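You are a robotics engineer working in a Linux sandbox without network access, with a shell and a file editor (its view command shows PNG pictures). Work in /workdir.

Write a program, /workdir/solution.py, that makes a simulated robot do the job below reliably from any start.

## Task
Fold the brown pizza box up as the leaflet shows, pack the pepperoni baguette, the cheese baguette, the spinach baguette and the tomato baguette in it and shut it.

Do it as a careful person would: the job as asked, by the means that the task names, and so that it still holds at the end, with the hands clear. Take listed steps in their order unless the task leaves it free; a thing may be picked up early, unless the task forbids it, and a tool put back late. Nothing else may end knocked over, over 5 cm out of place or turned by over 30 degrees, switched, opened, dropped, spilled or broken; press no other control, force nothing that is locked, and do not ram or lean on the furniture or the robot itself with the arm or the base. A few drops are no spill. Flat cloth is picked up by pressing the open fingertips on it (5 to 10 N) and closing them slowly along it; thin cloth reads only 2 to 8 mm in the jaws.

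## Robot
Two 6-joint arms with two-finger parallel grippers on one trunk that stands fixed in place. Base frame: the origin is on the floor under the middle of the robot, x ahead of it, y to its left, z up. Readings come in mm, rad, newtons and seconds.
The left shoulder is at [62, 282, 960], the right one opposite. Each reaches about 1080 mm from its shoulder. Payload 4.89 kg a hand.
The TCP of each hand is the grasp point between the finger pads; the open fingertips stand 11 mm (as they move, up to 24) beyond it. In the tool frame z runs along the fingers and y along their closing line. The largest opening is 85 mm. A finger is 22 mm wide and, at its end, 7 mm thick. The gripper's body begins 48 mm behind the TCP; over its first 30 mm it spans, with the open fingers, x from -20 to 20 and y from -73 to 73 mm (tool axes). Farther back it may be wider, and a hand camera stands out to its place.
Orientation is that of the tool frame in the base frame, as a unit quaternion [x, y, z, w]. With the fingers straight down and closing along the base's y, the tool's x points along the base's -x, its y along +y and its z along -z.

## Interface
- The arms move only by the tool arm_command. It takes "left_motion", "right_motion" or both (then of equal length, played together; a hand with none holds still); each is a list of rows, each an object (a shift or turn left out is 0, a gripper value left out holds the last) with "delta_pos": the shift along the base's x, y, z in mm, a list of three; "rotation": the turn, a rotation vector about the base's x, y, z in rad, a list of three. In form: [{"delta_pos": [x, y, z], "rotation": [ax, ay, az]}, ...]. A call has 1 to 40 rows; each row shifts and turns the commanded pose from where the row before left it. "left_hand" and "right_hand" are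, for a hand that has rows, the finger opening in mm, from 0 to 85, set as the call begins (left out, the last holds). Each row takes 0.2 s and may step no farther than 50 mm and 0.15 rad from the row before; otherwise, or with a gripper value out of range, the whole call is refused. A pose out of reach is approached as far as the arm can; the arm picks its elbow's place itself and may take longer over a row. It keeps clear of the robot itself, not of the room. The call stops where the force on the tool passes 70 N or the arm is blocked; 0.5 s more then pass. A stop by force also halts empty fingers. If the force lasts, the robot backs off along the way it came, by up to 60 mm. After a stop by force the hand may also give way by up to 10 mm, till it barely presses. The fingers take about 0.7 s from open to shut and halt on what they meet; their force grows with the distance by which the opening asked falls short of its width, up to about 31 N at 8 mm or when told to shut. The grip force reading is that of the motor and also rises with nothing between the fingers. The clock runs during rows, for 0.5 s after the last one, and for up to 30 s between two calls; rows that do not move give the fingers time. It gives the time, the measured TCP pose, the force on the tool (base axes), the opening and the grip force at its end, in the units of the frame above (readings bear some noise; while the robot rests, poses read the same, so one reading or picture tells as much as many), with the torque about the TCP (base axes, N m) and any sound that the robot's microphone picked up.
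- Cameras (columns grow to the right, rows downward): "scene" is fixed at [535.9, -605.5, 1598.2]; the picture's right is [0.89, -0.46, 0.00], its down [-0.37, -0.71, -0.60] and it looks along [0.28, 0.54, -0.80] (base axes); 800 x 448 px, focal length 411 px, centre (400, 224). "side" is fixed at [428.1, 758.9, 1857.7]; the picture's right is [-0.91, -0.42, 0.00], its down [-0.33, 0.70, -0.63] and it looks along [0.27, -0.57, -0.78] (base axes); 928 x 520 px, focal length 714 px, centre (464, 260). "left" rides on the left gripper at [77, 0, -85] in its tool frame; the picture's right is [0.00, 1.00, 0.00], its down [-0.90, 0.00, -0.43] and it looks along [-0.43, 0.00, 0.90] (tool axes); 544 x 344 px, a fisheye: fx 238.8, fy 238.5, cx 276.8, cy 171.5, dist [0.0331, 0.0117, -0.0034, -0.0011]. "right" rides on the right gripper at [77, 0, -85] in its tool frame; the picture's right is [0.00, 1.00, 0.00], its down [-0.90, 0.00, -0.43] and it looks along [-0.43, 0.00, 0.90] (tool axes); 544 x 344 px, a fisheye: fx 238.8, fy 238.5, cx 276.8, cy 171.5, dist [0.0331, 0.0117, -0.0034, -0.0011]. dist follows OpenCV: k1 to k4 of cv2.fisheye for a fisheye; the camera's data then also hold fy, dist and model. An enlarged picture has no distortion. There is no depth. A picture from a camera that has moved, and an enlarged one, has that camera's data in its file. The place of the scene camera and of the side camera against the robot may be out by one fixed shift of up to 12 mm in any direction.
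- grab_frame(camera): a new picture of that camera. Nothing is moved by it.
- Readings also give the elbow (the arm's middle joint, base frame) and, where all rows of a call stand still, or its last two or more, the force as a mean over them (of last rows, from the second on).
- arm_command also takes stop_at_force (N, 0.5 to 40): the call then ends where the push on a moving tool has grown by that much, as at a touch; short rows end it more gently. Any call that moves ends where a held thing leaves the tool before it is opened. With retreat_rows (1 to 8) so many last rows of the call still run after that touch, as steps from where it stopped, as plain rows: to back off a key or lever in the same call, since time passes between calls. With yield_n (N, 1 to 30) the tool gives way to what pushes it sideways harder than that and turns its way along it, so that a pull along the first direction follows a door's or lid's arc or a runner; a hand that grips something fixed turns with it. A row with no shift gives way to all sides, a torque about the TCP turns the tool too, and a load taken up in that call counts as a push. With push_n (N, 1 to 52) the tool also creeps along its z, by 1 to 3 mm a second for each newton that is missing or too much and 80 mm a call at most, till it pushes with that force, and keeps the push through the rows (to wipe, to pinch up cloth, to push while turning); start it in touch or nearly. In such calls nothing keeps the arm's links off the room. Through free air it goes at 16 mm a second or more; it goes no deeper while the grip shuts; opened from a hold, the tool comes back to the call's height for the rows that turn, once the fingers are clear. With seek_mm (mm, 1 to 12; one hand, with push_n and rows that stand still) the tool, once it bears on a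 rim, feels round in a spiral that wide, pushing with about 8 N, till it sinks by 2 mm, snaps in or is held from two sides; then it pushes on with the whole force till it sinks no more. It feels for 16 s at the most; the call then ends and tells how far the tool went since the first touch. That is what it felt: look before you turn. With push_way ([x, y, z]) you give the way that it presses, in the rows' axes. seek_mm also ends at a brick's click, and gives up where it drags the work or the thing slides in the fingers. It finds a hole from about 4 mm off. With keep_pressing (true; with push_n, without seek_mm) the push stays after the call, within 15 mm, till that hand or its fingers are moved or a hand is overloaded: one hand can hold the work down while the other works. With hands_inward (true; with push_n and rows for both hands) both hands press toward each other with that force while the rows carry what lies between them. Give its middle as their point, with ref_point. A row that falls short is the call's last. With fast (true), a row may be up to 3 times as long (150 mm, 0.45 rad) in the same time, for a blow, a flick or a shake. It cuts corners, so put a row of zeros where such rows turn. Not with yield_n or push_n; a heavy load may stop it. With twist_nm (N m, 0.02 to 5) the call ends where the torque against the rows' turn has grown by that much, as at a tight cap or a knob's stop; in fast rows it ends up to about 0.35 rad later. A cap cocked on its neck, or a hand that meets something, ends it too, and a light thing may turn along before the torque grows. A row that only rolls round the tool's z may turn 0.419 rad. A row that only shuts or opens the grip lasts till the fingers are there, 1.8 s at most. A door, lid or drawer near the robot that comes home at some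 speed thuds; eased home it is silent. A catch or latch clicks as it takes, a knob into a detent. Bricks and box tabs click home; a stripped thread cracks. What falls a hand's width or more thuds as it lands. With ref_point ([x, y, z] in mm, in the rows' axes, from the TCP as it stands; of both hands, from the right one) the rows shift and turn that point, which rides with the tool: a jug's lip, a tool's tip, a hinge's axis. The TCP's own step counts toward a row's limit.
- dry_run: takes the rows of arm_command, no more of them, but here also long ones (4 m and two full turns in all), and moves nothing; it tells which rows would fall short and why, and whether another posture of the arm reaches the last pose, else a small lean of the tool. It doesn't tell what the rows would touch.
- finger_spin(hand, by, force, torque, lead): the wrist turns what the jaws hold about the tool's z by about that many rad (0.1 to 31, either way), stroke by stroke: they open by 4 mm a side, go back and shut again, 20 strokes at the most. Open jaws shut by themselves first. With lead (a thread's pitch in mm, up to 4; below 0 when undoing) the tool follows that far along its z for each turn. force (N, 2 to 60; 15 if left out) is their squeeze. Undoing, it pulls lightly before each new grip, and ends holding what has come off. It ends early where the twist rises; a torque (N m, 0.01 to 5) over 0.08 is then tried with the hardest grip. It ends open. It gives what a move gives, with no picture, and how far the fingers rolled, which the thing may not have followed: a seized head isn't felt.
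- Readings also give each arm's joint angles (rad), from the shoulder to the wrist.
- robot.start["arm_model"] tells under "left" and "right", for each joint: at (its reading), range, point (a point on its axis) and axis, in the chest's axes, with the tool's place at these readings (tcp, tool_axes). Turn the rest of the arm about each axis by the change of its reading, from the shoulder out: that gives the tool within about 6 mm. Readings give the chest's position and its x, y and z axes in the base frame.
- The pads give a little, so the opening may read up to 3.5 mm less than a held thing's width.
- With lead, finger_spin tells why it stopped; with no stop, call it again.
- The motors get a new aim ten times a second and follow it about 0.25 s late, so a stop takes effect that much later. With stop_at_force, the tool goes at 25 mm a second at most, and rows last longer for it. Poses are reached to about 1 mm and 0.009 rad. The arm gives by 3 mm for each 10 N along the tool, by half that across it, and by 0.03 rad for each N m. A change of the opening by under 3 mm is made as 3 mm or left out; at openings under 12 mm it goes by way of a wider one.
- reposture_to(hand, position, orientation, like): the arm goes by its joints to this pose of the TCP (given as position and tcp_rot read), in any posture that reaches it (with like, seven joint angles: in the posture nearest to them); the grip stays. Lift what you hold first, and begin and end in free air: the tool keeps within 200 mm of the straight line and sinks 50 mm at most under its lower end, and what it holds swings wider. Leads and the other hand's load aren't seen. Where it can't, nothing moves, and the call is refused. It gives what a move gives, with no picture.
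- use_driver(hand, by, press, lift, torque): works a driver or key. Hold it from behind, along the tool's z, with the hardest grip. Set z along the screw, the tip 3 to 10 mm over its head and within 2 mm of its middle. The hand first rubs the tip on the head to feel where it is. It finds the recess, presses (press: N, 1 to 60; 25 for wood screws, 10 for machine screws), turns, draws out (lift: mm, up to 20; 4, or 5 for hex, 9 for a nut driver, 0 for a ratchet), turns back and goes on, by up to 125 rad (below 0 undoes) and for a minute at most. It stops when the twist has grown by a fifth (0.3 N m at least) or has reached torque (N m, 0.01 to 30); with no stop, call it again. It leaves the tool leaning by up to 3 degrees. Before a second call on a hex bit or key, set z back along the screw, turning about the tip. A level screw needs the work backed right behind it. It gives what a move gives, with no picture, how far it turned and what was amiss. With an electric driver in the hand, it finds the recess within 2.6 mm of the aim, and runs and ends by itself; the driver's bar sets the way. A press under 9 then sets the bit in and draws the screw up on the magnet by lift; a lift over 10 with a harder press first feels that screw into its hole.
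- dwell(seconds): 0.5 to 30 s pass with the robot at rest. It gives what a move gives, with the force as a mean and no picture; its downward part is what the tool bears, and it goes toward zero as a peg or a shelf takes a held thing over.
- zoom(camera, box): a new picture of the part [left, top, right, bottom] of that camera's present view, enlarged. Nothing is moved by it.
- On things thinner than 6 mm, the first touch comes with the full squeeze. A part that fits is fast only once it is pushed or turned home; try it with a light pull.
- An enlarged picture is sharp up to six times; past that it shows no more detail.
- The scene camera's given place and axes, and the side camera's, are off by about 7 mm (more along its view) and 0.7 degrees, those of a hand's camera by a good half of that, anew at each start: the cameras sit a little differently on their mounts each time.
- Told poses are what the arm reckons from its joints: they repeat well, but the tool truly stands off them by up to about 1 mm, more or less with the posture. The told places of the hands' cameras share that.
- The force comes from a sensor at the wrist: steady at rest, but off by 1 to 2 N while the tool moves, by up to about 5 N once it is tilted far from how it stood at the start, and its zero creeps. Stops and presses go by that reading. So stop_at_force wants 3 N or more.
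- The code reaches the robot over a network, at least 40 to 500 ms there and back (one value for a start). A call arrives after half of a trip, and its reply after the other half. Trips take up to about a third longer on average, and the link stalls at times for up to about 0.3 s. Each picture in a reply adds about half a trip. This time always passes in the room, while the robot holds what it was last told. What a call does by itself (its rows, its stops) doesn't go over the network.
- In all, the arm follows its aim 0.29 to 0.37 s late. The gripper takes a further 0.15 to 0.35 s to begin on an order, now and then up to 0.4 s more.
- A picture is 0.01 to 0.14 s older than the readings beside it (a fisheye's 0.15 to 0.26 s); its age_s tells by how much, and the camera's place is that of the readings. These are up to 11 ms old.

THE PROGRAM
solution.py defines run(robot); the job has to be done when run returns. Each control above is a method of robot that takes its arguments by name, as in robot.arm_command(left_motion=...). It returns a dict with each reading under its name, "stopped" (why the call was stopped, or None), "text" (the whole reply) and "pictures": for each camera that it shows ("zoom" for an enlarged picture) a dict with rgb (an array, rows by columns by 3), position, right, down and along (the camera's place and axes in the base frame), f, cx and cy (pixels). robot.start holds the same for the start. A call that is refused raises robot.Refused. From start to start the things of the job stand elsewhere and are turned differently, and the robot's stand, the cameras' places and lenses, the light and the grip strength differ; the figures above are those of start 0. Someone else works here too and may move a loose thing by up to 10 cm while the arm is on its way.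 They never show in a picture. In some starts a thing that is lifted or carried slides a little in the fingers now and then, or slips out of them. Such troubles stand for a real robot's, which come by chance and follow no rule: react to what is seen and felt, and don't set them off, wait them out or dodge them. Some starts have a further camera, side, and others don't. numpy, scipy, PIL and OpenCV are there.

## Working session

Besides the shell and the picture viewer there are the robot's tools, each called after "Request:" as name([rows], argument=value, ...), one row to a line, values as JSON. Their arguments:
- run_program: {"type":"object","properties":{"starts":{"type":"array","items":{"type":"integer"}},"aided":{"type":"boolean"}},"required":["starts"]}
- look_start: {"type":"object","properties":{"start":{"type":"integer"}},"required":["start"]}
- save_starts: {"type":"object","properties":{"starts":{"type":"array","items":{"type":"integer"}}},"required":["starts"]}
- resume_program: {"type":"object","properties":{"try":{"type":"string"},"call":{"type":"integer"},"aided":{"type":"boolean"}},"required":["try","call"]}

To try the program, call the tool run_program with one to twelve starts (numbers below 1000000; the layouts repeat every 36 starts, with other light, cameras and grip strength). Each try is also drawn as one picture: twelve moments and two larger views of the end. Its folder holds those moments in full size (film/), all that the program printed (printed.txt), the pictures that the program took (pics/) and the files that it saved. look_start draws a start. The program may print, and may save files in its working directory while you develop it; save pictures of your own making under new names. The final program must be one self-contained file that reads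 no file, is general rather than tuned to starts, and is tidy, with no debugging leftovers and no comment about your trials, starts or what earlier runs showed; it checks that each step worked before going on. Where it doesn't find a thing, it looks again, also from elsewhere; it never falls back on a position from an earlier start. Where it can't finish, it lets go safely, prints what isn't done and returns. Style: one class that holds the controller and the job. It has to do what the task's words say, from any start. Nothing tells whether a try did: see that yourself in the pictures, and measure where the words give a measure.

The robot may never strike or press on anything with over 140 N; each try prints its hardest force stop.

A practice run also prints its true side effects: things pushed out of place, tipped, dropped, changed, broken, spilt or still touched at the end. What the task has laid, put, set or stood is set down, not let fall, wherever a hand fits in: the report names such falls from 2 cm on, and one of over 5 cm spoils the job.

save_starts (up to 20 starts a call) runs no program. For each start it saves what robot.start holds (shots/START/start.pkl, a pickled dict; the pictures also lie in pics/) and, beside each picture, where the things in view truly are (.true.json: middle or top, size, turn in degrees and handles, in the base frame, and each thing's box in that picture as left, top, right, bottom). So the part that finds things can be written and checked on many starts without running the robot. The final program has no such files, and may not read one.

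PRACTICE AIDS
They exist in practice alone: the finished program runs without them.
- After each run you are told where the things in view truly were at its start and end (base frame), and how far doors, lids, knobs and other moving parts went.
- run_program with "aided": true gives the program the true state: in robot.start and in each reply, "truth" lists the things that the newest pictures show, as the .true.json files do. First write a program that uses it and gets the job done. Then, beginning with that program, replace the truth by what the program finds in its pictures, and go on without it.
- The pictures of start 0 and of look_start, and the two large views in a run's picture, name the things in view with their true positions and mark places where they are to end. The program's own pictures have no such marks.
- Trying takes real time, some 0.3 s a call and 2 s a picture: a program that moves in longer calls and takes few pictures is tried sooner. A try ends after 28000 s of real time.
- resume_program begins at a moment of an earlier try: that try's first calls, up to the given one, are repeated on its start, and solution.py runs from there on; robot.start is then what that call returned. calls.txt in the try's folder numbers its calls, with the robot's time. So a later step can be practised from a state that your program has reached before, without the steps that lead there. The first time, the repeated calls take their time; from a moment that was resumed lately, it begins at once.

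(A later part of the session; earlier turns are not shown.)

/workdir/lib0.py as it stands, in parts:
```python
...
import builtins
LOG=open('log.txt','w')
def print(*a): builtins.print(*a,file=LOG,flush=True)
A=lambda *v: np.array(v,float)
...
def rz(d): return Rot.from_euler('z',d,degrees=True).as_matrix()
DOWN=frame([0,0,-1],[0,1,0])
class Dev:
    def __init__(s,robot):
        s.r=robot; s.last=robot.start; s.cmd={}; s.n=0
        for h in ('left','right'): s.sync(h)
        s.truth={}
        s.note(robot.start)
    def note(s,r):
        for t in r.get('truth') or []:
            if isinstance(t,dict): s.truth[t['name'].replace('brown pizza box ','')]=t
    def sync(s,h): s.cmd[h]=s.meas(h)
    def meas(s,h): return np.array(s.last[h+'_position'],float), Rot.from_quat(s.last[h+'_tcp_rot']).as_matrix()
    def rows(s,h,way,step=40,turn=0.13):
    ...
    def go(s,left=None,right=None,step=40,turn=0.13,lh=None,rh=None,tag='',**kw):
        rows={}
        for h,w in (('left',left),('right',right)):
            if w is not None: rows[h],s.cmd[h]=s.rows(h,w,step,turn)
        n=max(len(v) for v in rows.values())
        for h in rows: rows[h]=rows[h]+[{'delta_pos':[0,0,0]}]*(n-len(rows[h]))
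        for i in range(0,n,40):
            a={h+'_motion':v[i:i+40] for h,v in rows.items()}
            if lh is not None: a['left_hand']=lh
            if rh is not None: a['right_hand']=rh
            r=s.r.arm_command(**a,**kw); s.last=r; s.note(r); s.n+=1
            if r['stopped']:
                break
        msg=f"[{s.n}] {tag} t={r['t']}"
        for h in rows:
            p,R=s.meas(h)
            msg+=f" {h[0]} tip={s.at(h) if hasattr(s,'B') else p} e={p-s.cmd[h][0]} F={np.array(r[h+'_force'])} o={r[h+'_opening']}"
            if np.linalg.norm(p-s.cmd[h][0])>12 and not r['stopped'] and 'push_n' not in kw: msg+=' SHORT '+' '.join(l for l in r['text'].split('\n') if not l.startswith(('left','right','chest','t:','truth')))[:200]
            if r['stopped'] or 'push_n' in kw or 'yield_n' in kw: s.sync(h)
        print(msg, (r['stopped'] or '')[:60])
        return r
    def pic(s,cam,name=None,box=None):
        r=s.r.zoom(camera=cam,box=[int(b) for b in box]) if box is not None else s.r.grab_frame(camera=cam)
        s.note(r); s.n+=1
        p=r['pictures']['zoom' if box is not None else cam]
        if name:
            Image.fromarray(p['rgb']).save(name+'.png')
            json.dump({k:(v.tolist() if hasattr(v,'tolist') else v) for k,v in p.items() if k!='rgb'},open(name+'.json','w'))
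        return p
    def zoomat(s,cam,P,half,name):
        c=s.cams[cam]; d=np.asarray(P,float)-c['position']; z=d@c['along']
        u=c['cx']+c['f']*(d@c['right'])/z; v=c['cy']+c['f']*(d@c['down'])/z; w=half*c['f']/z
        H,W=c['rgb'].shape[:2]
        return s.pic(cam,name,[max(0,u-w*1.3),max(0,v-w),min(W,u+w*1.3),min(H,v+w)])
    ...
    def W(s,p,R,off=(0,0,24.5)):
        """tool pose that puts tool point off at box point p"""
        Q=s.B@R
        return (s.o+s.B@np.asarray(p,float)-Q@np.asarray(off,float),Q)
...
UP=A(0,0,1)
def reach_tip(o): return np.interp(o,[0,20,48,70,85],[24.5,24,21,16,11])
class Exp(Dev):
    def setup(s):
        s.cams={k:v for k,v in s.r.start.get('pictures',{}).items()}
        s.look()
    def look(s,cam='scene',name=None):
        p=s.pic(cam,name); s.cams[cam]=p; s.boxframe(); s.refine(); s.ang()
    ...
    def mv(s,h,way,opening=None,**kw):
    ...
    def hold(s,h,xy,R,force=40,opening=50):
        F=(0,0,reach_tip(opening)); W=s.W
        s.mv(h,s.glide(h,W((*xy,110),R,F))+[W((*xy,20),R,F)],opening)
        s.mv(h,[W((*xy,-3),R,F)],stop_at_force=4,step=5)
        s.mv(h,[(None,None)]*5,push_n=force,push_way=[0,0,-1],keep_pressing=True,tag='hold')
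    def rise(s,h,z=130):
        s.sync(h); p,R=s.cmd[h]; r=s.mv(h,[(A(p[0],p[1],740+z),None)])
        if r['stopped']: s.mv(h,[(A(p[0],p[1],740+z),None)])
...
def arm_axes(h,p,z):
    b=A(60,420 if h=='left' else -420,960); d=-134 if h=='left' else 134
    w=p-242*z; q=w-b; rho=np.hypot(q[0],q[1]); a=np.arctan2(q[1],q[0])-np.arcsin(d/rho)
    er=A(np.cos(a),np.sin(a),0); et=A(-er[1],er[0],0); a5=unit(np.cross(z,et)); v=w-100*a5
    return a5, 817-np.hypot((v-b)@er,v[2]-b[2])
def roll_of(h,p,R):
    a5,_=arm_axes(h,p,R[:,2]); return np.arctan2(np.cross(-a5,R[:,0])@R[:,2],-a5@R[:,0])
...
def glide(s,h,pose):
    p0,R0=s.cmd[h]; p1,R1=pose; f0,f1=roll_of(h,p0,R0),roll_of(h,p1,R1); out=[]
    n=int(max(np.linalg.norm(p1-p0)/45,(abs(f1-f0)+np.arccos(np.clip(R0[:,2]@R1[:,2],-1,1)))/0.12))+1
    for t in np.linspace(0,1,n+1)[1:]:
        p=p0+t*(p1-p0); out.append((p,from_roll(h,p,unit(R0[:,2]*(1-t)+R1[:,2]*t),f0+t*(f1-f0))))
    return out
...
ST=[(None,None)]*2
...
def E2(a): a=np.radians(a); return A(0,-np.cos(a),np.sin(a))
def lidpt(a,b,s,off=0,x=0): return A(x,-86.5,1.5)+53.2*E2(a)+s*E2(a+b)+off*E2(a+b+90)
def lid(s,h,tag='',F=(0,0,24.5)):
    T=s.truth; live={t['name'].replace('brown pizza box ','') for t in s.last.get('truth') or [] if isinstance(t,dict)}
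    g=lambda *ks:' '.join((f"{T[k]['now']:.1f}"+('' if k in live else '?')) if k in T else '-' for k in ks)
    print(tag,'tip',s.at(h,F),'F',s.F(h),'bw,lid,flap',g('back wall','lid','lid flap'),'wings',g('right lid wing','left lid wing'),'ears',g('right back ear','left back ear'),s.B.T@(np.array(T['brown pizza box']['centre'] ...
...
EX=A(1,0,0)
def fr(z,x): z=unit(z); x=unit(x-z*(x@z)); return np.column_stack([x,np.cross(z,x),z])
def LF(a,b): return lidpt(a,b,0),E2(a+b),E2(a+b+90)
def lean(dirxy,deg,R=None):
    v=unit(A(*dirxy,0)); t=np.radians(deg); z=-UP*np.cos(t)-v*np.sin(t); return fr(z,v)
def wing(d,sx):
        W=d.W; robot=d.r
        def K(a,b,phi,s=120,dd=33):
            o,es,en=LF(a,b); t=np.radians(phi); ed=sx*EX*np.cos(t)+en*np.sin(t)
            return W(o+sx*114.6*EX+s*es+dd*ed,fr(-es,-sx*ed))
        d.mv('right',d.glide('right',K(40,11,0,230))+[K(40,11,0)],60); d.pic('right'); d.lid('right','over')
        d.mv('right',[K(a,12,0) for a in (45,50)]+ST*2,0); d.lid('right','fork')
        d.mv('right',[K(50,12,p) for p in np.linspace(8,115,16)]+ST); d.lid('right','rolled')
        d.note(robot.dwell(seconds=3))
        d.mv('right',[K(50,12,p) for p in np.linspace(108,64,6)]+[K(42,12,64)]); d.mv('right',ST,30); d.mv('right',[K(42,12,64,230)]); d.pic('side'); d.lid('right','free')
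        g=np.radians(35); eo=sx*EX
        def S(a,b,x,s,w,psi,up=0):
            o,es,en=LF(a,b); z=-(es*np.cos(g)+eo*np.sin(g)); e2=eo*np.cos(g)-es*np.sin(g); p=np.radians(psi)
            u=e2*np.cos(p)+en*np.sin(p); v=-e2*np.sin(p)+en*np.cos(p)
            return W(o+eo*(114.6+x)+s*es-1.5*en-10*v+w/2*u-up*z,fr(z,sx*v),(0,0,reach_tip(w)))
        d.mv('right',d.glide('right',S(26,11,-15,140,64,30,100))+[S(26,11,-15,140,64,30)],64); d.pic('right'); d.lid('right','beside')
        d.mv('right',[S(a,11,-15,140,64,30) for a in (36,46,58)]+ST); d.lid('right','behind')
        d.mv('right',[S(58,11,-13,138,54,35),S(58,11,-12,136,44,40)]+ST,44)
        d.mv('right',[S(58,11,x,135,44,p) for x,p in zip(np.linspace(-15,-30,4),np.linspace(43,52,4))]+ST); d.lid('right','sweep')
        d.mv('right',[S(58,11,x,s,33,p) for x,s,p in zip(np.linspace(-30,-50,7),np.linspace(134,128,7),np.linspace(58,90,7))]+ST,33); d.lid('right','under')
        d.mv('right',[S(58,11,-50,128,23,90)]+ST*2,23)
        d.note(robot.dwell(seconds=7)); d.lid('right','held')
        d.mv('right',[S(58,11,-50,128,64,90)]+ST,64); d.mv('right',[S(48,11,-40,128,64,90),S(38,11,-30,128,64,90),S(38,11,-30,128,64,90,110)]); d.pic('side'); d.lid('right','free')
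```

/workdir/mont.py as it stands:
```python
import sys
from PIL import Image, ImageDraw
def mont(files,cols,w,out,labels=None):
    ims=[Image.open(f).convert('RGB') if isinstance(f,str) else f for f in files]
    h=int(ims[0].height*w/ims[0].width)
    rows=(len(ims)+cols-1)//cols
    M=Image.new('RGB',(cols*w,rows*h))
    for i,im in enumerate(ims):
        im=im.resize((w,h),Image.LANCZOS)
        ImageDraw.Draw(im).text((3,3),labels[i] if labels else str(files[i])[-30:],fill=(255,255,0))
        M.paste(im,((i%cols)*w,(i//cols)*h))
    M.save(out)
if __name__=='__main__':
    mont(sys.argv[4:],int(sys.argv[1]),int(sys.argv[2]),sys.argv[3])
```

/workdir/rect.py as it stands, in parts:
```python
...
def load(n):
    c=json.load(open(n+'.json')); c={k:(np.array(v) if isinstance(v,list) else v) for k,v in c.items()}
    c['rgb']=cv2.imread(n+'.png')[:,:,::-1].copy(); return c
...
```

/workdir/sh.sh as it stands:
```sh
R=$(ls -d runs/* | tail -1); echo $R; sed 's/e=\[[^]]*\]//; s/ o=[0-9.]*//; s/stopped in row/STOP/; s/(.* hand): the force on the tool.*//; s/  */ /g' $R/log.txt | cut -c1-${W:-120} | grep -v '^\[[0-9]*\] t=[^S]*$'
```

Request:
resume_program(try="027_start14", call=109, aided=true)

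```text
start 14: the program ran to its end; ended at 478 s after 75 calls; force stops 0; side effects: snack box is still touched; picture: runs/040_start14/film.png
truly, at the start (base frame, mm): brown pizza box middle [713.0, -110.0, 741.0], turned 172.0 degrees; pepperoni baguette middle [664.0, 251.0, 757.0], turned -108.0 degrees; brown pizza box inside top [713.0, -112.0, 743.0], turned 172.0 degrees; cheese baguette middle [739.0, 224.0, 757.0], turned -113.0 degrees; spinach baguette middle [814.0, 196.0, 757.0], turned -109.0 degrees; tomato baguette middle [889.0, 168.0, 757.0], turned -111.0 degrees; brown pizza box right back ear middle [553.0, -201.0, 741.0], turned to 0.0 degrees (shut 90.0, open 0.0); brown pizza box right side middle [569.0, -89.0, 741.0], turned to 0.0 degrees (shut 90.0, open 0.0); brown pizza box right lid wing middle [547.0, -313.0, 741.0], turned to 0.0 degrees (shut 90.0, open 0.0); brown pizza box back wall middle [697.0, -223.0, 741.0], turned to -0.0 degrees (shut 90.0, open 0.0); brown pizza box right front ear middle [586.0, 22.0, 741.0], turned to -0.0 degrees (shut 90.0, open 0.0); brown pizza box lid middle [681.0, -329.0, 741.0], turned to 0.0 degrees (shut 90.0, open 0.0); baguette board middle [777.0, 210.0, 744.0], turned -110.0 degrees; brown pizza box front wall middle [730.0, 2.0, 741.0], turned to -0.0 degrees (shut 90.0, open 0.0); brown pizza box inner wall middle [738.0, 60.0, 741.0], turned to -0.0 degrees (shut 90.0, open 0.0); brown pizza box wall top middle [734.0, 31.0, 741.0], turned to -0.0 degrees (shut 90.0, open 0.0)
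truly, at the end (base frame, mm): brown pizza box middle [721.0, -113.0, 741.0], turned 128.0 degrees; pepperoni baguette middle [664.0, 251.0, 757.0], turned -108.0 degrees; brown pizza box inside top [720.0, -114.0, 743.0], turned 128.0 degrees; cheese baguette middle [739.0, 224.0, 757.0], turned -113.0 degrees; spinach baguette middle [814.0, 196.0, 757.0], turned -109.0 degrees; tomato baguette middle [889.0, 168.0, 757.0], turned -111.0 degrees; brown pizza box inner wall middle [784.0, -64.0, 770.0], turned to 98.3 degrees (shut 90.0, open 0.0); brown pizza box front wall middle [790.0, -60.0, 768.0], turned to 89.5 degrees (shut 90.0, open 0.0); brown pizza box wall top middle [787.0, -62.0, 795.0], turned to 80.8 degrees (shut 90.0, open 0.0); brown pizza box right side middle [648.0, -18.0, 768.0], turned to 88.8 degrees (shut 90.0, open 0.0); brown pizza box right front ear middle [732.0, 10.0, 769.0], turned to 89.6 degrees (shut 90.0, open 0.0); brown pizza box back wall middle [631.0, -182.0, 741.0], turned to 0.0 degrees (shut 90.0, open 0.0); brown pizza box left side middle [794.0, -207.0, 768.0], turned to 88.8 degrees (shut 90.0, open 0.0); brown pizza box right back ear middle [596.0, -95.0, 769.0], turned to 81.6 degrees (shut 90.0, open 0.0); brown pizza box left back ear middle [707.0, -238.0, 769.0], turned to 80.3 degrees (shut 90.0, open 0.0); brown pizza box lid middle [546.0, -248.0, 741.0], turned to -0.0 degrees (shut 90.0, open 0.0)
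truly, parts that move: brown pizza box right back ear turns from 90 (shut) to 0 (open) degrees: 0 at the start, 0 to 81.7 on the way, 81.6 at the end; brown pizza box right side turns from 90 (shut) to 0 (open) degrees: 0 at the start, 0 to 88.8 on the way, 88.8 at the end; brown pizza box right lid wing turns from 90 (shut) to 0 (open) degrees: 0 at the start, 0 to 0 on the way, 0 at the end; brown pizza box back wall turns from 90 (shut) to 0 (open) degrees: -0 at the start, -0 to -0 on the way, 0 at the end; brown pizza box right front ear turns from 90 (shut) to 0 (open) degrees: -0 at the start, -0 to 89.6 on the way, 89.6 at the end; brown pizza box lid turns from 90 (shut) to 0 (open) degrees: 0 at the start, 0 to 0 on the way, -0 at the end; brown pizza box front wall turns from 90 (shut) to 0 (open) degrees: -0 at the start, -0 to 89.6 on the way, 89.5 at the end; brown pizza box inner wall turns from 90 (shut) to 0 (open) degrees: -0 at the start, -0 to 99.6 on the way, 98.3 at the end
```

```bash
cd /workdir; W=170 sh sh.sh; tail -1 runs/040_start14/calls.txt; python3 mont.py 2 600 v/m.png runs/040_start14/f0.png runs/040_start14/f1.png
```

```text
runs/040_start14
 ang rbe=82 lbe=80 wt=80 iw=99 fw=90 rs=89 ls=89 rfe=90 [719, -112, 741, 172]
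 ang rbe=82 lbe=80 wt=80 iw=99 fw=90 rs=89 ls=89 rfe=90 [719, -112, 741, 172]
[3] t=287.0 r tip=[ -2.5 -51.5 54.6] F=[-1.2 1. 0.3] STOP 2 (right hand): the held thing left the tool;
[8] turn t=305.0 l tip=[-0.2 82.8 22. ] F=[-0.8 0. 0.4] 
turned tip [-0.1 82.8 94.9] F [-0.3 -0.3 -0.6] bw,lid,flap -0.0 -0.0? - wings - - ears 81.6 80.3 [ 0.6 -0.8 2. ] 
{'name': 'brown pizza box', 'centre': [719.0, -113.0, 742.0], 'size': [238.0, 173.0, 3.0], 'yaw': 128.0, 'tilt': 0, 'foot_top_z': [740.0, 743.0]} -52.623603499203746
[14] t=315.2 l tip=[ 1.7 -6.6 6.4] F=[-1.5 0.3 1.4] STOP 4 
[15] hold t=317.6 l tip=[ 3.2 -6.1 5.2] F=[-8.1 0.9 37.6] 
[16] t=323.4 r tip=[ 18.9 -365.4 157. ] F=[-0.9 0.8 1.1] SHORT 
under tip [ 31.7 -389.5 143. ] F [-1.2 -0.2 1.1] bw,lid,flap 0.0 -0.0? 0.0 wings - - ears 81.6 80.3 [ 0.6 -0.8 1. ] 
[18] t=326.3 r tip=[ 18.6 -347.8 275. ] F=[-1. 0.6 0.1] SHORT 
ramp tip [ 31.4 -371.9 261. ] F [-1.1 -0.4 0.1] bw,lid,flap 0.0 -0.0 0.0? wings - - ears 81.6 80.3 [ 0.6 -0.8 1. ] 
[19] t=328.6 r tip=[ 18.4 -352.6 285.3] F=[-0.9 0.8 0.5] SHORT 
pinch tip [ 18.4 -352.6 285.3] F [-1.2 -0.2 0.5] bw,lid,flap 0.0 -0.0 0.0? wings - - ears 81.6 80.3 [ 0.6 -0.8 1. ] 
[20] t=333.9 r tip=[ 18.7 -93.9 394.2] F=[-0.7 -0.1 -0.5] SHORT 
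up tip [ 18.7 -93.9 394.2] F [-0.3 -0.6 -0.5] bw,lid,flap 0.0 -0.0 0.0? wings - - ears 81.6 80.3 [ 0.6 -0.8 1. ] 
[22] t=344.6 r tip=[ 18. -302.3 348.8] F=[-0.6 1.2 0.5] SHORT 
back tip [ 18. -302.3 348.8] F [-1.3 0.3 0.5] bw,lid,flap 0.0 -0.0 0.0? wings - - ears 81.6 80.3 [ 0.6 -0.8 1. ] 
[23] t=347.1 r tip=[ 18.9 -302.5 349.5] F=[-0.9 0.8 0.4] SHORT 
[24] t=348.8 r tip=[ 18.3 -336.5 393.7] F=[-0.6 0.8 -0.2] SHORT 
free tip [ 18.3 -336.5 393.7] F [-1. 0. -0.2] bw,lid,flap 0.0 -0.0 0.0? wings - - ears 81.6 80.3 [1.2 0. 1. ] 
[25] t=351.2 r tip=[-129.1 -271.5 297.3] F=[-0.8 0.8 0.5] SHORT 
over tip [-129.1 -271.5 297.3] F [-1.1 -0.2 0.5] bw,lid,flap 0.0 -0.0 0.0? wings - - ears 81.6 80.3 [1.2 0. 1. ] 
[27] t=353.6 r tip=[-129.4 -245.7 316.4] F=[-0.8 0.2 0. ] SHORT 
fork tip [-129.4 -245.7 316.4] F [-0.6 -0.5 0. ] bw,lid,flap 0.0 -0.0 0.0? wings - - ears 81.6 80.3 [1.2 0. 1. ] 
[28] t=358.3 r tip=[ -85. -215.2 332.6] F=[-1.1 1. 0.3] SHORT 
rolled tip [ -85. -215.2 332.6] F [-1.5 -0.3 0.3] bw,lid,flap 0.0 -0.0 0.0? wings - - ears 81.6 80.3 [1.2 0. 1. ] 
[29] t=365.6 r tip=[-113.4 -239.6 320.9] F=[-0.4 0.5 0.8] SHORT 
[30] t=367.4 r tip=[-113.3 -239.4 320.8] F=[-0.7 0.9 0.2] SHORT 
[31] t=369.8 r tip=[-112.8 -303.4 410.6] F=[-0.8 1.1 0.3] SHORT 
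free tip [-112.8 -303.4 410.6] F [-1.4 0. 0.3] bw,lid,flap 0.0 -0.0 0.0? wings - - ears 81.6 80.3 [1.2 0. 1. ] 
[33] t=376.3 r tip=[-101.4 -291.5 268.4] F=[-1.1 0.4 1.2] SHORT 
beside tip [-101.4 -291.5 268.4] F [-1. -0.6 1.2] bw,lid,flap 0.0 -0.0 0.0? wings - - ears 81.6 80.3 [1.2 0. 1. ] 
[35] t=380.0 r tip=[-101.3 -218.4 327.1] F=[-0.6 -0.1 0.4] SHORT 
behind tip [-101.3 -218.4 327.1] F [-0.3 -0.5 0.4] bw,lid,flap 0.0 -0.0 0.0? wings - - ears 81.6 80.3 [1.2 0. 1. ] 
[36] t=381.7 r tip=[ -99.4 -220.9 330.9] F=[-0.4 0.3 -0.1] SHORT 
[37] t=383.7 r tip=[ -80.4 -217.3 332.4] F=[-0.5 0.2 0.5] SHORT 
sweep tip [ -80.4 -217.3 332.4] F [-0.5 -0.3 0.5] bw,lid,flap 0.0 -0.0 0.0? wings - - ears 81.6 80.3 [1.2 0. 1. ] 
[38] t=386.4 r tip=[ -52.9 -212.9 333.2] F=[-0.5 0.2 0. ] SHORT 
under tip [ -52.9 -212.9 333.2] F [-0.5 -0.3 0. ] bw,lid,flap 0.0 -0.0 0.0? wings - - ears 81.6 80.3 [1.2 0. 1. ] 
[39] t=388.3 r tip=[ -53.4 -217.7 332.3] F=[0.3 0.2 0.3] SHORT 
held tip [ -53.4 -217.7 332.3] F [0. 0.4 0.3] bw,lid,flap 0.0 -0.0 0.0? wings - - ears 81.6 80.3 [1.2 0. 1. ] 
[40] t=398.1 r tip=[ -49.9 -196.6 335. ] F=[-0.3 0. 0.3] SHORT 
[41] t=400.4 r tip=[-133.3 -308.6 377.7] F=[-0.6 0.6 0.3] SHORT 
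free tip [-133.3 -308.6 377.7] F [-0.8 -0.1 0.3] bw,lid,flap 0.0 -0.0 0.0? wings - - ears 81.6 80.3 [1.2 0. 1. ] 
[43] t=405.3 r tip=[ 166.8 -271.6 296.2] F=[-0.6 0.3 0.6] SHORT 
over tip [ 166.8 -271.6 296.2] F [-0.6 -0.3 0.6] bw,lid,flap 0.0 -0.0 0.0? wings - - ears 81.6 80.3 [1.2 0. 1. ] 
[45] t=407.7 r tip=[ 166.8 -246. 316.3] F=[-0.7 0. -0.2] SHORT 
fork tip [ 166.8 -246. 316.3] F [-0.4 -0.6 -0.2] bw,lid,flap 0.0 -0.0 0.0? wings - - ears 81.6 80.3 [1.2 0. 1. ] 
[46] t=412.4 r tip=[ 122.3 -215.8 332. ] F=[-0.5 0.3 0.2] SHORT 
rolled tip [ 122.3 -215.8 332. ] F [-0.5 -0.2 0.2] bw,lid,flap 0.0 -0.0 0.0? wings - - ears 81.6 80.3 [1.2 0. 1. ] 
[47] t=419.6 r tip=[ 150.4 -239.8 319.7] F=[-0.3 0.4 0.7] SHORT 
[48] t=421.5 r tip=[ 150.6 -240.1 320. ] F=[-0.3 1. 0.5] SHORT 
[49] t=422.9 r tip=[ 151. -304.7 408.8] F=[-0.4 0.8 0.1] SHORT 
free tip [ 151. -304.7 408.8] F [-0.9 0.2 0.1] bw,lid,flap 0.0 -0.0 0.0? wings - - ears 81.6 80.3 [1.2 0. 1. ] 
[51] t=430.8 r tip=[ 140. -292.4 268.6] F=[-1.1 0.9 0.6] SHORT 
beside tip [ 140. -292.4 268.6] F [-1.4 -0.3 0.6] bw,lid,flap 0.0 -0.0 0.0? wings - - ears 81.6 80.3 [1.8 0.8 1. ] 
[53] t=433.7 r tip=[ 139.8 -219.5 327.5] F=[-1. 0.2 -0.6] SHORT 
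behind tip [ 139.8 -219.5 327.5] F [-0.8 -0.7 -0.6] bw,lid,flap 0.0 -0.0 0.0? wings - - ears 81.6 80.3 [1.8 0.8 1. ] 
[54] t=435.3 r tip=[ 137.7 -222.7 332.1] F=[-0.4 0.6 -0.8] SHORT 
[55] t=437.4 r tip=[ 118.3 -218.7 332.7] F=[-0.3 0. -0.5] SHORT 
sweep tip [ 118.3 -218.7 332.7] F [-0.2 -0.2 -0.5] bw,lid,flap 0.0 -0.0 0.0? wings - - ears 81.6 80.3 [1.8 0.8 1. ] 
[56] t=440.1 r tip=[ 91. -213.6 333.6] F=[-0.4 0.2 -0.7] SHORT 
under tip [ 91. -213.6 333.6] F [-0.4 -0.2 -0.7] bw,lid,flap 0.0 -0.0 0.0? wings - - ears 81.6 80.3 [1.8 0.8 1. ] 
[57] t=441.9 r tip=[ 91.9 -218.7 332.9] F=[-0.3 0.8 -0.9] SHORT 
held tip [ 91.9 -218.7 332.9] F [-0.8 0.2 -0.9] bw,lid,flap 0.0 -0.0 0.0? wings - - ears 81.6 80.3 [1.8 0.8 1. ] 
[58] t=451.3 r tip=[ 88.6 -198.1 335.2] F=[-0.3 0.4 -0.7] SHORT 
[59] t=453.6 r tip=[ 171. -310.2 378.6] F=[-0.4 1.1 -0.5] SHORT 
free tip [ 171. -310.2 378.6] F [-1.1 0.3 -0.5] bw,lid,flap 0.0 -0.0 0.0? wings - - ears 81.6 80.3 [1.8 0.8 1. ] 
[61] t=457.7 r tip=[ 19. -310.3 344. ] F=[-0.6 0.8 1. ] SHORT 
[62] t=460.1 r tip=[ 19.1 -310.3 344.4] F=[-0.4 0.7 0.2] SHORT 
flap tip [ 19.1 -310.3 344.4] F [-0.8 0.1 0.2] bw,lid,flap 0.0 -0.0 0.0? wings - - ears 81.6 80.3 [1.8 0.8 1. ] 
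[64] t=465.5 r tip=[ 19.2 -285.5 344.3] F=[ 0.7 -0.6 -1.2] SHORT 
rolled tip [ 19.2 -285.5 344.3] F [ 0.9 0.2 -1.2] bw,lid,flap 0.0 -0.0 0.0? wings - - ears 81.6 80.3 [1.8 0.8 1. ] 
[65] t=473.8 r tip=[ 19.5 -296.3 349.8] F=[ 0.4 -0.2 -1.1] SHORT 
[66] t=475.6 r tip=[ 19.5 -296.4 349.4] F=[ 0.5 -0.2 -1.1] SHORT 
[67] t=477.0 r tip=[ 19.6 -278.3 412.9] F=[-0.4 0.1 -0.9] SHORT 
free tip [ 19.6 -278.3 412.9] F [-0.3 -0.3 -0.9] bw,lid,flap 0.0 -0.0 0.0? wings - - ears 81.6 80.3 [1.8 0.8 1. ] 
184 477.7 s zoom
```

View /workdir/v/m.png

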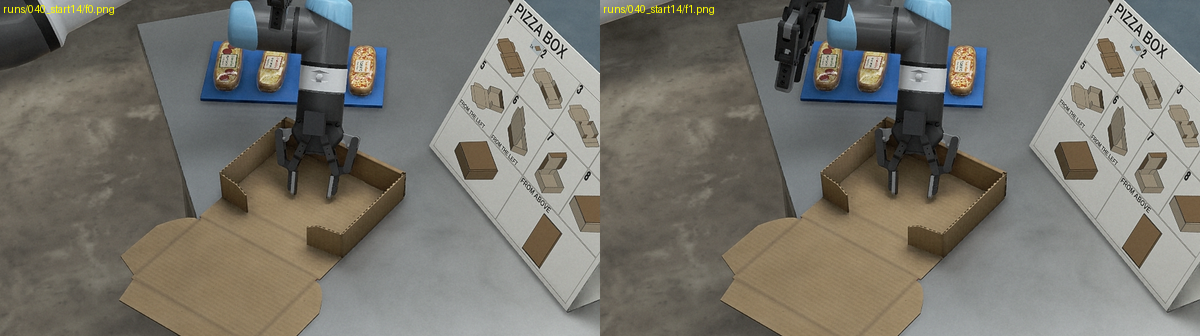

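```bash
cd /workdir; python3 - <<'E'
import pickle
st=pickle.load(open('shots/14/start.pkl','rb'))
for h in ('left','right'):
    m=st['arm_model'][h]
    for k,v in m.items():
        if isinstance(v,list) and isinstance(v[0],dict):
            for j in v: print(h,j)
        else: print(h,k,v)
print([k for k in st])
E
sed -n 120,126p runs/040_start14/calls.txt
python3 - <<'E'
s=open('/workdir/lib0.py').read()
s=s.replace("""msg+=' SHORT '+' '.join(l for l in r['text'].split('\\n') if not l.startswith(('left','right','chest','t:','truth')))[:200]""","""
                print(msg,'SHORT',r[h+'_joint angles']); q=s.cmd[h]; s.sync(h); print(s.r.dry_run(**{h+'_motion':s.rows(h,[q],400,1)[0]})['text'][:600])
                if s.strict: raise SystemExit""").replace("class Dev:\n","class Dev:\n    strict=True\n")
s+='''
def guard(f):
    def run(robot):
        try: f(robot)
        except SystemExit: print('ABORT')
    return run
'''
open('/workdir/lib0.py','w').write(s)
E
cat > e16.py <<'E'
@guard
def run(robot):
    d=Exp(robot); d.setup(); W=d.W; d.look('side')
    print(d.last['right_joint angles'])
    for l in (40,55,70):
      for x in (0,70):
        R=fr(-E2(l),-EX); o=60; F=(0,-o/2*np.sign(R[1,1]),reach_tip(o))
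        way=d.glide('right',W((x,-390,120),R,F))[3::4]+[W((x,-370,-30),R,F),W((x,-322,-30),R,F)]
        print(l,x,len(way),robot.dry_run(right_motion=d.rows('right',way,1000,2)[0])['text'][:500])
E
cat lib0.py e16.py > solution.py
```

```text
left at [0.07295, 0.13666, 0.0, 1.65632, 1.7935, 1.57045, 0.07383]
left range [[-2.96706, 2.96706], [-1.65806, 1.95477], [0.0, 0.0], [0.03491, 2.86234], [-1.15192, 4.76475], [-2.96706, 2.96706], [-3.05433, 3.05433]]
left point [[60.0, 420.0, 0.0], [49.9, 282.4, 0.0], [49.9, 282.4, 0.0], [117.2, 408.8, 421.0], [498.6, 380.9, 334.7], [489.3, 254.2, 334.7], [589.1, 246.9, 234.7]]
left axis [[0.0, 0.0, -1.0], [0.073, 0.9973, 0.0], [0.0, 0.0, 0.0], [0.073, 0.9973, 0.0], [-0.073, -0.9973, 0.0], [0.9973, -0.073, 0.0006], [-0.0005, 0.0003, 1.0]]
left slides [False, False, False, False, False, False, False]
left tcp [589.2, 246.9, 92.7]
left tool_axes [[-1.0, -0.0009, -0.0005], [-0.0009, 1.0, -0.0003], [0.0005, -0.0003, -1.0]]
right at [0.23422, 0.11502, 0.0, 1.78477, 1.89927, 1.5701, 0.23422]
right range [[-2.96706, 2.96706], [-1.65806, 1.95477], [0.0, 0.0], [0.03491, 2.86234], [-1.15192, 4.76475], [-2.96706, 2.96706], [-3.05433, 3.05433]]
right point [[60.0, -420.0, 0.0], [28.0, -285.8, 0.0], [28.0, -285.8, 0.0], [105.8, -401.9, 422.2], [466.6, -315.8, 295.5], [437.2, -192.2, 295.5], [534.4, -169.0, 195.5]]
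right axis [[0.0, 0.0, 1.0], [-0.2321, 0.9727, 0.0], [0.0, 0.0, 0.0], [-0.2321, 0.9727, 0.0], [0.2321, -0.9727, 0.0], [-0.9727, -0.2321, 0.0005], [-0.0007, 0.0005, -1.0]]
right slides [False, False, False, False, False, False, False]
right tcp [534.3, -168.9, 53.4]
right tool_axes [[-1.0, 0.0, 0.0007], [0.0, 1.0, 0.0005], [-0.0007, 0.0005, -1.0]]
['stopped', 'text', 't', 'left_position', 'left_tcp_rot', 'left_force', 'left_ft_torque', 'left_opening', 'left_finger_force', 'left_joint angles', 'left_elbow', 'right_position', 'right_tcp_rot', 'right_force', 'right_ft_torque', 'right_opening', 'right_finger_force', 'right_joint angles', 'right_elbow', 'chest position', 'chest axes', 'pictures', 'arm_model']
120 308.4 s grab_frame
121 308.8 s grab_frame
122 313.6 s arm_command
123 315.2 s arm_command
124 317.6 s arm_command
125 323.4 s arm_command
126 323.7 s grab_frame
```

Request:
resume_program(try="040_start14", call=124, aided=true)

```text
start 14: the program ran to its end; ended at 320 s after 8 calls; force stops 0; side effects: snack box is still touched; picture: runs/041_start14/film.png
truly, at the start (base frame, mm): brown pizza box middle [713.0, -110.0, 741.0], turned 172.0 degrees; pepperoni baguette middle [664.0, 251.0, 757.0], turned -108.0 degrees; brown pizza box inside top [713.0, -112.0, 743.0], turned 172.0 degrees; cheese baguette middle [739.0, 224.0, 757.0], turned -113.0 degrees; spinach baguette middle [814.0, 196.0, 757.0], turned -109.0 degrees; tomato baguette middle [889.0, 168.0, 757.0], turned -111.0 degrees; brown pizza box right back ear middle [553.0, -201.0, 741.0], turned to 0.0 degrees (shut 90.0, open 0.0); brown pizza box right side middle [569.0, -89.0, 741.0], turned to 0.0 degrees (shut 90.0, open 0.0); brown pizza box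 right lid wing middle [547.0, -313.0, 741.0], turned to 0.0 degrees (shut 90.0, open 0.0); brown pizza box back wall middle [697.0, -223.0, 741.0], turned to -0.0 degrees (shut 90.0, open 0.0); brown pizza box right front ear middle [586.0, 22.0, 741.0], turned to -0.0 degrees (shut 90.0, open 0.0); brown pizza box lid middle [681.0, -329.0, 741.0], turned to 0.0 degrees (shut 90.0, open 0.0); baguette board middle [777.0, 210.0, 744.0], turned -110.0 degrees; brown pizza box front wall middle [730.0, 2.0, 741.0], turned to -0.0 degrees (shut 90.0, open 0.0); brown pizza box inner wall middle [738.0, 60.0, 741.0], turned to -0.0 degrees (shut 90.0, open 0.0); brown pizza box wall top middle [734.0, 31.0, 741.0], turned to -0.0 degrees (shut 90.0, open 0.0)
truly, at the end (base frame, mm): brown pizza box middle [719.0, -113.0, 741.0], turned 128.0 degrees; pepperoni baguette middle [664.0, 251.0, 757.0], turned -108.0 degrees; brown pizza box inside top [718.0, -114.0, 743.0], turned 128.0 degrees; cheese baguette middle [739.0, 224.0, 757.0], turned -113.0 degrees; spinach baguette middle [814.0, 196.0, 757.0], turned -109.0 degrees; tomato baguette middle [889.0, 168.0, 757.0], turned -111.0 degrees; brown pizza box inner wall middle [782.0, -64.0, 770.0], turned to 98.3 degrees (shut 90.0, open 0.0); brown pizza box front wall middle [788.0, -60.0, 768.0], turned to 89.5 degrees (shut 90.0, open 0.0); brown pizza box wall top middle [785.0, -62.0, 795.0], turned to 80.8 degrees (shut 90.0, open 0.0); brown pizza box right front ear middle [730.0, 10.0, 769.0], turned to 89.6 degrees (shut 90.0, open 0.0); brown pizza box right side middle [646.0, -18.0, 768.0], turned to 88.8 degrees (shut 90.0, open 0.0); brown pizza box back wall middle [629.0, -182.0, 741.0], turned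 to 0.0 degrees (shut 90.0, open 0.0); brown pizza box left side middle [792.0, -207.0, 768.0], turned to 88.8 degrees (shut 90.0, open 0.0); brown pizza box right back ear middle [595.0, -94.0, 769.0], turned to 81.6 degrees (shut 90.0, open 0.0); brown pizza box left back ear middle [705.0, -238.0, 769.0], turned to 80.3 degrees (shut 90.0, open 0.0); brown pizza box lid middle [544.0, -248.0, 741.0], turned to -0.0 degrees (shut 90.0, open 0.0)
truly, parts that move: brown pizza box right back ear turns from 90 (shut) to 0 (open) degrees: 0 at the start, 0 to 81.7 on the way, 81.6 at the end; brown pizza box right side turns from 90 (shut) to 0 (open) degrees: 0 at the start, 0 to 88.8 on the way, 88.8 at the end; brown pizza box right lid wing turns from 90 (shut) to 0 (open) degrees: 0 at the start, 0 to 0 on the way, 0 at the end; brown pizza box back wall turns from 90 (shut) to 0 (open) degrees: -0 at the start, -0 to -0 on the way, 0 at the end; brown pizza box right front ear turns from 90 (shut) to 0 (open) degrees: -0 at the start, -0 to 89.6 on the way, 89.6 at the end; brown pizza box lid turns from 90 (shut) to 0 (open) degrees: 0 at the start, 0 to 0 on the way, -0 at the end; brown pizza box front wall turns from 90 (shut) to 0 (open) degrees: -0 at the start, -0 to 89.6 on the way, 89.5 at the end; brown pizza box inner wall turns from 90 (shut) to 0 (open) degrees: -0 at the start, -0 to 99.6 on the way, 98.3 at the end
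```

```bash
cd /workdir; W=500 sh sh.sh
```

```text
runs/041_start14
 ang iw=98 fw=90 wt=81 rfe=90 rs=89 ls=89 rbe=82 lbe=80 [719, -113, 741, 128]
 ang iw=98 fw=90 wt=81 rfe=90 rs=89 ls=89 rbe=82 lbe=80 [719, -113, 741, 128]
[-0.339, -0.098, 0.0, 1.972, 1.874, 1.569, -1.777]
40 0 7 right hand would fall short: row 6, 7 (row 6: the arm would meet the robot's body; short by 170.0 mm and 0.419 rad; no clear posture reaches the last pose from here; it does with the tool turned by [-0.157, 0.209, 0.0] rad about the base axes)
40 70 7 right hand would fall short: row 6 (row 6: the arm would meet the robot's body; short by 78.0 mm and 0.157 rad; another posture of the arm reaches the last pose)
55 0 8 right hand would fall short: row 7, 8 (row 7: the arm would meet the robot's body; short by 137.0 mm and 0.0 rad; another posture of the arm reaches the last pose)
55 70 7 every row is in reach
70 0 7 every row is in reach
70 70 7 every row is in reach
```

```bash
cd /workdir; cat > t1.py <<'E'
exec(open('lib0.py').read().replace("LOG=open('log.txt','w')","import sys; LOG=sys.stdout"))
def meas(P):
    p,Q=P; z=Q[:,2]; a5,m=arm_axes('right',p,z); w=p-242*z; v=w-100*a5
    return (int(817-m),int(np.hypot(w[0]-60,w[1]+420)),int(v[2]-960),int(np.degrees(roll_of('right',p,Q))))
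B=rz(-52.3); o0=A(719,-113,740)
def W(p,R,F): Q=B@R; return o0+B@A(*p)-Q@A(*F),Q
for l in (40,55,70):
  for x in (0,70):
    R=fr(-E2(l),-EX); o=60; F=(0,-o/2*np.sign(R[1,1]),reach_tip(o))
    print(l,x,[meas(W(p,R,F)) for p in ((x,-390,120),(x,-370,-30),(x,-322,-30))])
def chk(o0,yaw,gam=35,A0=26,A1=58,up=60):
  B=rz(yaw); out=[]
  for sx in (-1,1):
    g=np.radians(gam); eo=sx*EX
    def S(a,b,x,s,w,psi,up=0):
        o,es,en=LF(a,b); z=-(es*np.cos(g)+eo*np.sin(g)); e2=eo*np.cos(g)-es*np.sin(g); p=np.radians(psi)
        u=e2*np.cos(p)+en*np.sin(p); v=-e2*np.sin(p)+en*np.cos(p)
        Q=B@fr(z,sx*v); return A(*o0,740)+B@(o+eo*(114.6+x)+s*es-1.5*en-10*v+w/2*u-up*z)-Q@A(0,0,reach_tip(w)),Q
    for P in (S(A0,11,-15,140,64,30,up),S(A0,11,-15,140,64,30),S(A1,11,-15,140,64,30)):
        out.append(meas(P)[:2])
  print(o0,yaw,out)
chk((720,-112),-8,up=100)
for o in ((720,-112),(760,-100),(780,-200),(700,-50)):
  for y in (-20,-35,-50,-65): chk(o,y)
E
python3 t1.py
```

```text
40 0 [(107, 212, 86, 2), (113, 225, -76, 12), (166, 261, -99, 31)]
40 70 [(159, 268, 87, 1), (163, 279, -72, 9), (205, 309, -91, 24)]
55 0 [(158, 251, 108, 22), (142, 267, -46, 27), (191, 307, -55, 38)]
55 70 [(205, 301, 113, 16), (191, 314, -40, 21), (231, 349, -49, 30)]
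70 0 [(221, 303, 135, 33), (194, 321, -15, 37), (241, 363, -18, 44)]
70 70 [(260, 345, 139, 26), (237, 361, -12, 30), (278, 399, -15, 36)]
(720, -112) -8 [(163, 285), (222, 335), (282, 375), (889, 945), (821, 885), (835, 901)]
(720, -112) -20 [(95, 219), (174, 267), (282, 373), (763, 828), (728, 798), (771, 840)]
(720, -112) -35 [(110, 201), (177, 249), (318, 411), (628, 701), (599, 680), (682, 755)]
(720, -112) -50 [(206, 293), (244, 318), (385, 482), (481, 564), (460, 555), (584, 663)]
(720, -112) -65 [(318, 425), (335, 430), (472, 570), (325, 425), (314, 430), (484, 570)]
(760, -100) -20 [(154, 260), (223, 308), (324, 414), (798, 864), (764, 835), (810, 880)]
(760, -100) -35 [(157, 240), (220, 289), (357, 449), (660, 735), (633, 716), (719, 794)]
(760, -100) -50 [(240, 322), (280, 351), (421, 517), (510, 598), (492, 590), (621, 702)]
(760, -100) -65 [(349, 450), (368, 459), (505, 604), (352, 458), (348, 466), (521, 609)]
(780, -200) -20 [(171, 292), (230, 330), (304, 395), (849, 911), (811, 878), (836, 904)]
(780, -200) -35 [(120, 219), (194, 271), (319, 410), (720, 788), (688, 764), (752, 823)]
(780, -200) -50 [(175, 256), (227, 296), (370, 464), (577, 656), (552, 641), (657, 734)]
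(780, -200) -65 [(278, 370), (307, 387), (445, 544), (423, 516), (408, 515), (558, 641)]
(700, -50) -20 [(102, 210), (180, 261), (301, 392), (728, 795), (694, 768), (752, 822)]
(700, -50) -35 [(149, 233), (205, 275), (348, 442), (587, 664), (561, 647), (659, 734)]
(700, -50) -50 [(252, 343), (283, 362), (422, 520), (435, 525), (418, 521), (560, 641)]
(700, -50) -65 [(368, 479), (377, 480), (513, 610), (277, 387), (276, 399), (460, 549)]
```

```bash
cd /workdir
cat >> lib0.py <<'E'
def turn(d,h,deg,shift=(0,0)):
    W=d.W; R=fr(-UP,-EX)
    d.mv(h,d.glide(h,W((0,83,120),R))+[W((0,83,22),R)],40); d.mv(h,ST*2,0)
    B0=d.B; o0=d.o; way=[]
    for t in np.linspace(0,1,12)[1:]:
        d.B=B0@rz(deg*t); d.o=o0+t*A(*shift,0); way.append(W((0,83,22+1*np.sin(t*np.pi)),R))
    d.mv(h,way+ST,tag='turn'); d.mv(h,ST,40); d.rise(h,120); d.pic('scene'); d.pic('side'); d.lid(h,'turned'); print(d.truth['brown pizza box']['yaw']-180,np.degrees(np.arctan2(d.B[1,0],d.B[0,0])))
E
cat > e15.py <<'E'
@guard
def run(robot):
    d=Exp(robot); d.setup(); W=d.W; d.look('side')
    d.rise('right',300); d.mv('right',d.glide('right',W((0,-400,300),rz(90)@DOWN))); d.rise('left',130)
    turn(d,'left',-55)
    d.hold('left',(0,-5),lean((-0.7,0.7),35))
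    def G(a,b,c=0,lap=26): t=a+b; return W(lidpt(a,b,163.3)+(42.6-lap)*E2(t+c),fr(-E2(t+c),-EX))
    wing(d,1,46)
    d.mv('right',d.glide('right',G(40,11,0,-40))+[G(40,11)],60); d.mv('right',ST*2,0); d.pic('right'); d.lid('right','flap')
    d.mv('right',[G(40,11,c) for c in np.linspace(8,96,13)]+ST); d.note(robot.dwell(seconds=5)); d.lid('right','rolled')
    d.mv('right',[G(40,11,c) for c in np.linspace(90,55,6)]+ST); d.mv('right',ST,40); d.mv('right',[G(40,11,55,-40)]); d.pic('side'); d.lid('right','free')
    d.rise('right',330); d.rise('left',130)
    turn(d,'left',55)
    d.zoomat('side',d.o+d.B@A(0,-60,100),260,'f1')
E
sed -i 's/^def wing(d,sx):/def wing(d,sx,p0=0):/; s/K(40,11,0,230))+\[K(40,11,0)\]/K(38,11,p0,230))+[K(38,11,p0)]/; s/K(a,12,0) for a in (45,50)/K(a,12,p0) for a in (45,50)/; s/np.linspace(8,115,16)/np.linspace(p0+8,115,16)/' lib0.py
cat lib0.py e15.py > solution.py
```

```text
(no output)
```

Request:
resume_program(try="039_start14", call=188, aided=true)

```text
start 14: the program ran to its end; ended at 467 s after 4 calls; force stops 0; side effects: snack box is still touched; picture: runs/042_start14/film.png
truly, at the start (base frame, mm): brown pizza box middle [713.0, -110.0, 741.0], turned 172.0 degrees; pepperoni baguette middle [664.0, 251.0, 757.0], turned -108.0 degrees; brown pizza box inside top [713.0, -112.0, 743.0], turned 172.0 degrees; cheese baguette middle [739.0, 224.0, 757.0], turned -113.0 degrees; spinach baguette middle [814.0, 196.0, 757.0], turned -109.0 degrees; tomato baguette middle [889.0, 168.0, 757.0], turned -111.0 degrees; brown pizza box right back ear middle [553.0, -201.0, 741.0], turned to 0.0 degrees (shut 90.0, open 0.0); brown pizza box right side middle [569.0, -89.0, 741.0], turned to 0.0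 degrees (shut 90.0, open 0.0); brown pizza box right lid wing middle [547.0, -313.0, 741.0], turned to 0.0 degrees (shut 90.0, open 0.0); brown pizza box back wall middle [697.0, -223.0, 741.0], turned to -0.0 degrees (shut 90.0, open 0.0); brown pizza box right front ear middle [586.0, 22.0, 741.0], turned to -0.0 degrees (shut 90.0, open 0.0); brown pizza box lid middle [681.0, -329.0, 741.0], turned to 0.0 degrees (shut 90.0, open 0.0); baguette board middle [777.0, 210.0, 744.0], turned -110.0 degrees; brown pizza box front wall middle [730.0, 2.0, 741.0], turned to -0.0 degrees (shut 90.0, open 0.0); brown pizza box inner wall middle [738.0, 60.0, 741.0], turned to -0.0 degrees (shut 90.0, open 0.0); brown pizza box wall top middle [734.0, 31.0, 741.0], turned to -0.0 degrees (shut 90.0, open 0.0)
truly, at the end (base frame, mm): brown pizza box middle [721.0, -112.0, 741.0], turned 172.0 degrees; pepperoni baguette middle [664.0, 251.0, 757.0], turned -108.0 degrees; brown pizza box inside top [721.0, -114.0, 743.0], turned 172.0 degrees; cheese baguette middle [739.0, 224.0, 757.0], turned -113.0 degrees; spinach baguette middle [814.0, 196.0, 757.0], turned -109.0 degrees; tomato baguette middle [889.0, 168.0, 757.0], turned -111.0 degrees; brown pizza box inner wall middle [731.0, -33.0, 770.0], turned to 98.7 degrees (shut 90.0, open 0.0); brown pizza box front wall middle [732.0, -26.0, 768.0], turned to 89.5 degrees (shut 90.0, open 0.0); brown pizza box wall top middle [732.0, -29.0, 795.0], turned to 80.4 degrees (shut 90.0, open 0.0); brown pizza box left side middle [839.0, -128.0, 768.0], turned to 88.7 degrees (shut 90.0, open 0.0); brown pizza box right side middle [602.0, -96.0, 768.0], turned to 88.7 degrees (shut 90.0, open 0.0); brown pizza box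 back wall middle [707.0, -219.0, 757.0], turned to 36.7 degrees (shut 90.0, open 0.0); brown pizza box lid flap middle [687.0, -367.0, 907.0], turned to -1.5 degrees (shut 90.0, open 0.0); brown pizza box left back ear middle [799.0, -209.0, 769.0], turned to 84.3 degrees (shut 90.0, open 0.0); brown pizza box right back ear middle [620.0, -186.0, 769.0], turned to 84.3 degrees (shut 90.0, open 0.0); brown pizza box left lid wing middle [825.0, -305.0, 845.0], turned to 46.4 degrees (shut 90.0, open 0.0)
truly, parts that move: brown pizza box right back ear turns from 90 (shut) to 0 (open) degrees: 0 at the start, 0 to 86.9 on the way, 84.3 at the end; brown pizza box right side turns from 90 (shut) to 0 (open) degrees: 0 at the start, 0 to 88.7 on the way, 88.7 at the end; brown pizza box right lid wing turns from 90 (shut) to 0 (open) degrees: 0 at the start, 0 to 150 on the way, 89.3 at the end; brown pizza box back wall turns from 90 (shut) to 0 (open) degrees: -0 at the start, -0 to 58.1 on the way, 36.7 at the end; brown pizza box right front ear turns from 90 (shut) to 0 (open) degrees: -0 at the start, -0 to -0 on the way, -0 at the end; brown pizza box lid turns from 90 (shut) to 0 (open) degrees: 0 at the start, 0 to 21.1 on the way, 10.4 at the end; brown pizza box front wall turns from 90 (shut) to 0 (open) degrees: -0 at the start, -0 to 89.6 on the way, 89.5 at the end; brown pizza box inner wall turns from 90 (shut) to 0 (open) degrees: -0 at the start, -0 to 98.7 on the way, 98.7 at the end
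```

```bash
cd /workdir; W=170 sh sh.sh; tail -1 runs/042_start14/calls.txt; python3 mont.py 1 600 v/m.png runs/042_start14/f1.png
```

```text
runs/042_start14
 ang iw=99 fw=90 wt=80 ls=89 rs=89 bw=37 lf=-2 llw=46 lbe=84 rbe=84 [721, -112, 741, 172]
 ang iw=99 fw=90 wt=80 ls=89 rs=89 bw=37 lf=-2 llw=46 lbe=84 rbe=84 [721, -112, 741, 172]
[3] t=467.1 r tip=[ 100.2 -228.9 222.9] F=[-0.8 0.6 -1.1] SHORT [-0.279, 1.272, 0.0, 0.019, 0.478, 1.049, -1.108]
right hand would fall short: row 1 (row 1: joint 3 at its end (1 is at the shoulder); short by 53.0 mm and 0.0 rad; no clear posture reaches the last pose from here; it d
ABORT
192 467.3 s dry_runTraceback (most recent call last):
  File "/workdir/mont.py", line 14, in <module>
    mont(sys.argv[4:],int(sys.argv[1]),int(sys.argv[2]),sys.argv[3])
    ~~~~^^^^^^^^^^^^^^^^^^^^^^^^^^^^^^^^^^^^^^^^^^^^^^^^^^^^^^^^^^^^
  File "/workdir/mont.py", line 4, in mont
    ims=[Image.open(f).convert('RGB') if isinstance(f,str) else f for f in files]
         ~~~~~~~~~~^^^
    fp = builtins.open(filename, "rb")
FileNotFoundError: [Errno 2] No such file or directory: 'runs/042_start14/f1.png'
```

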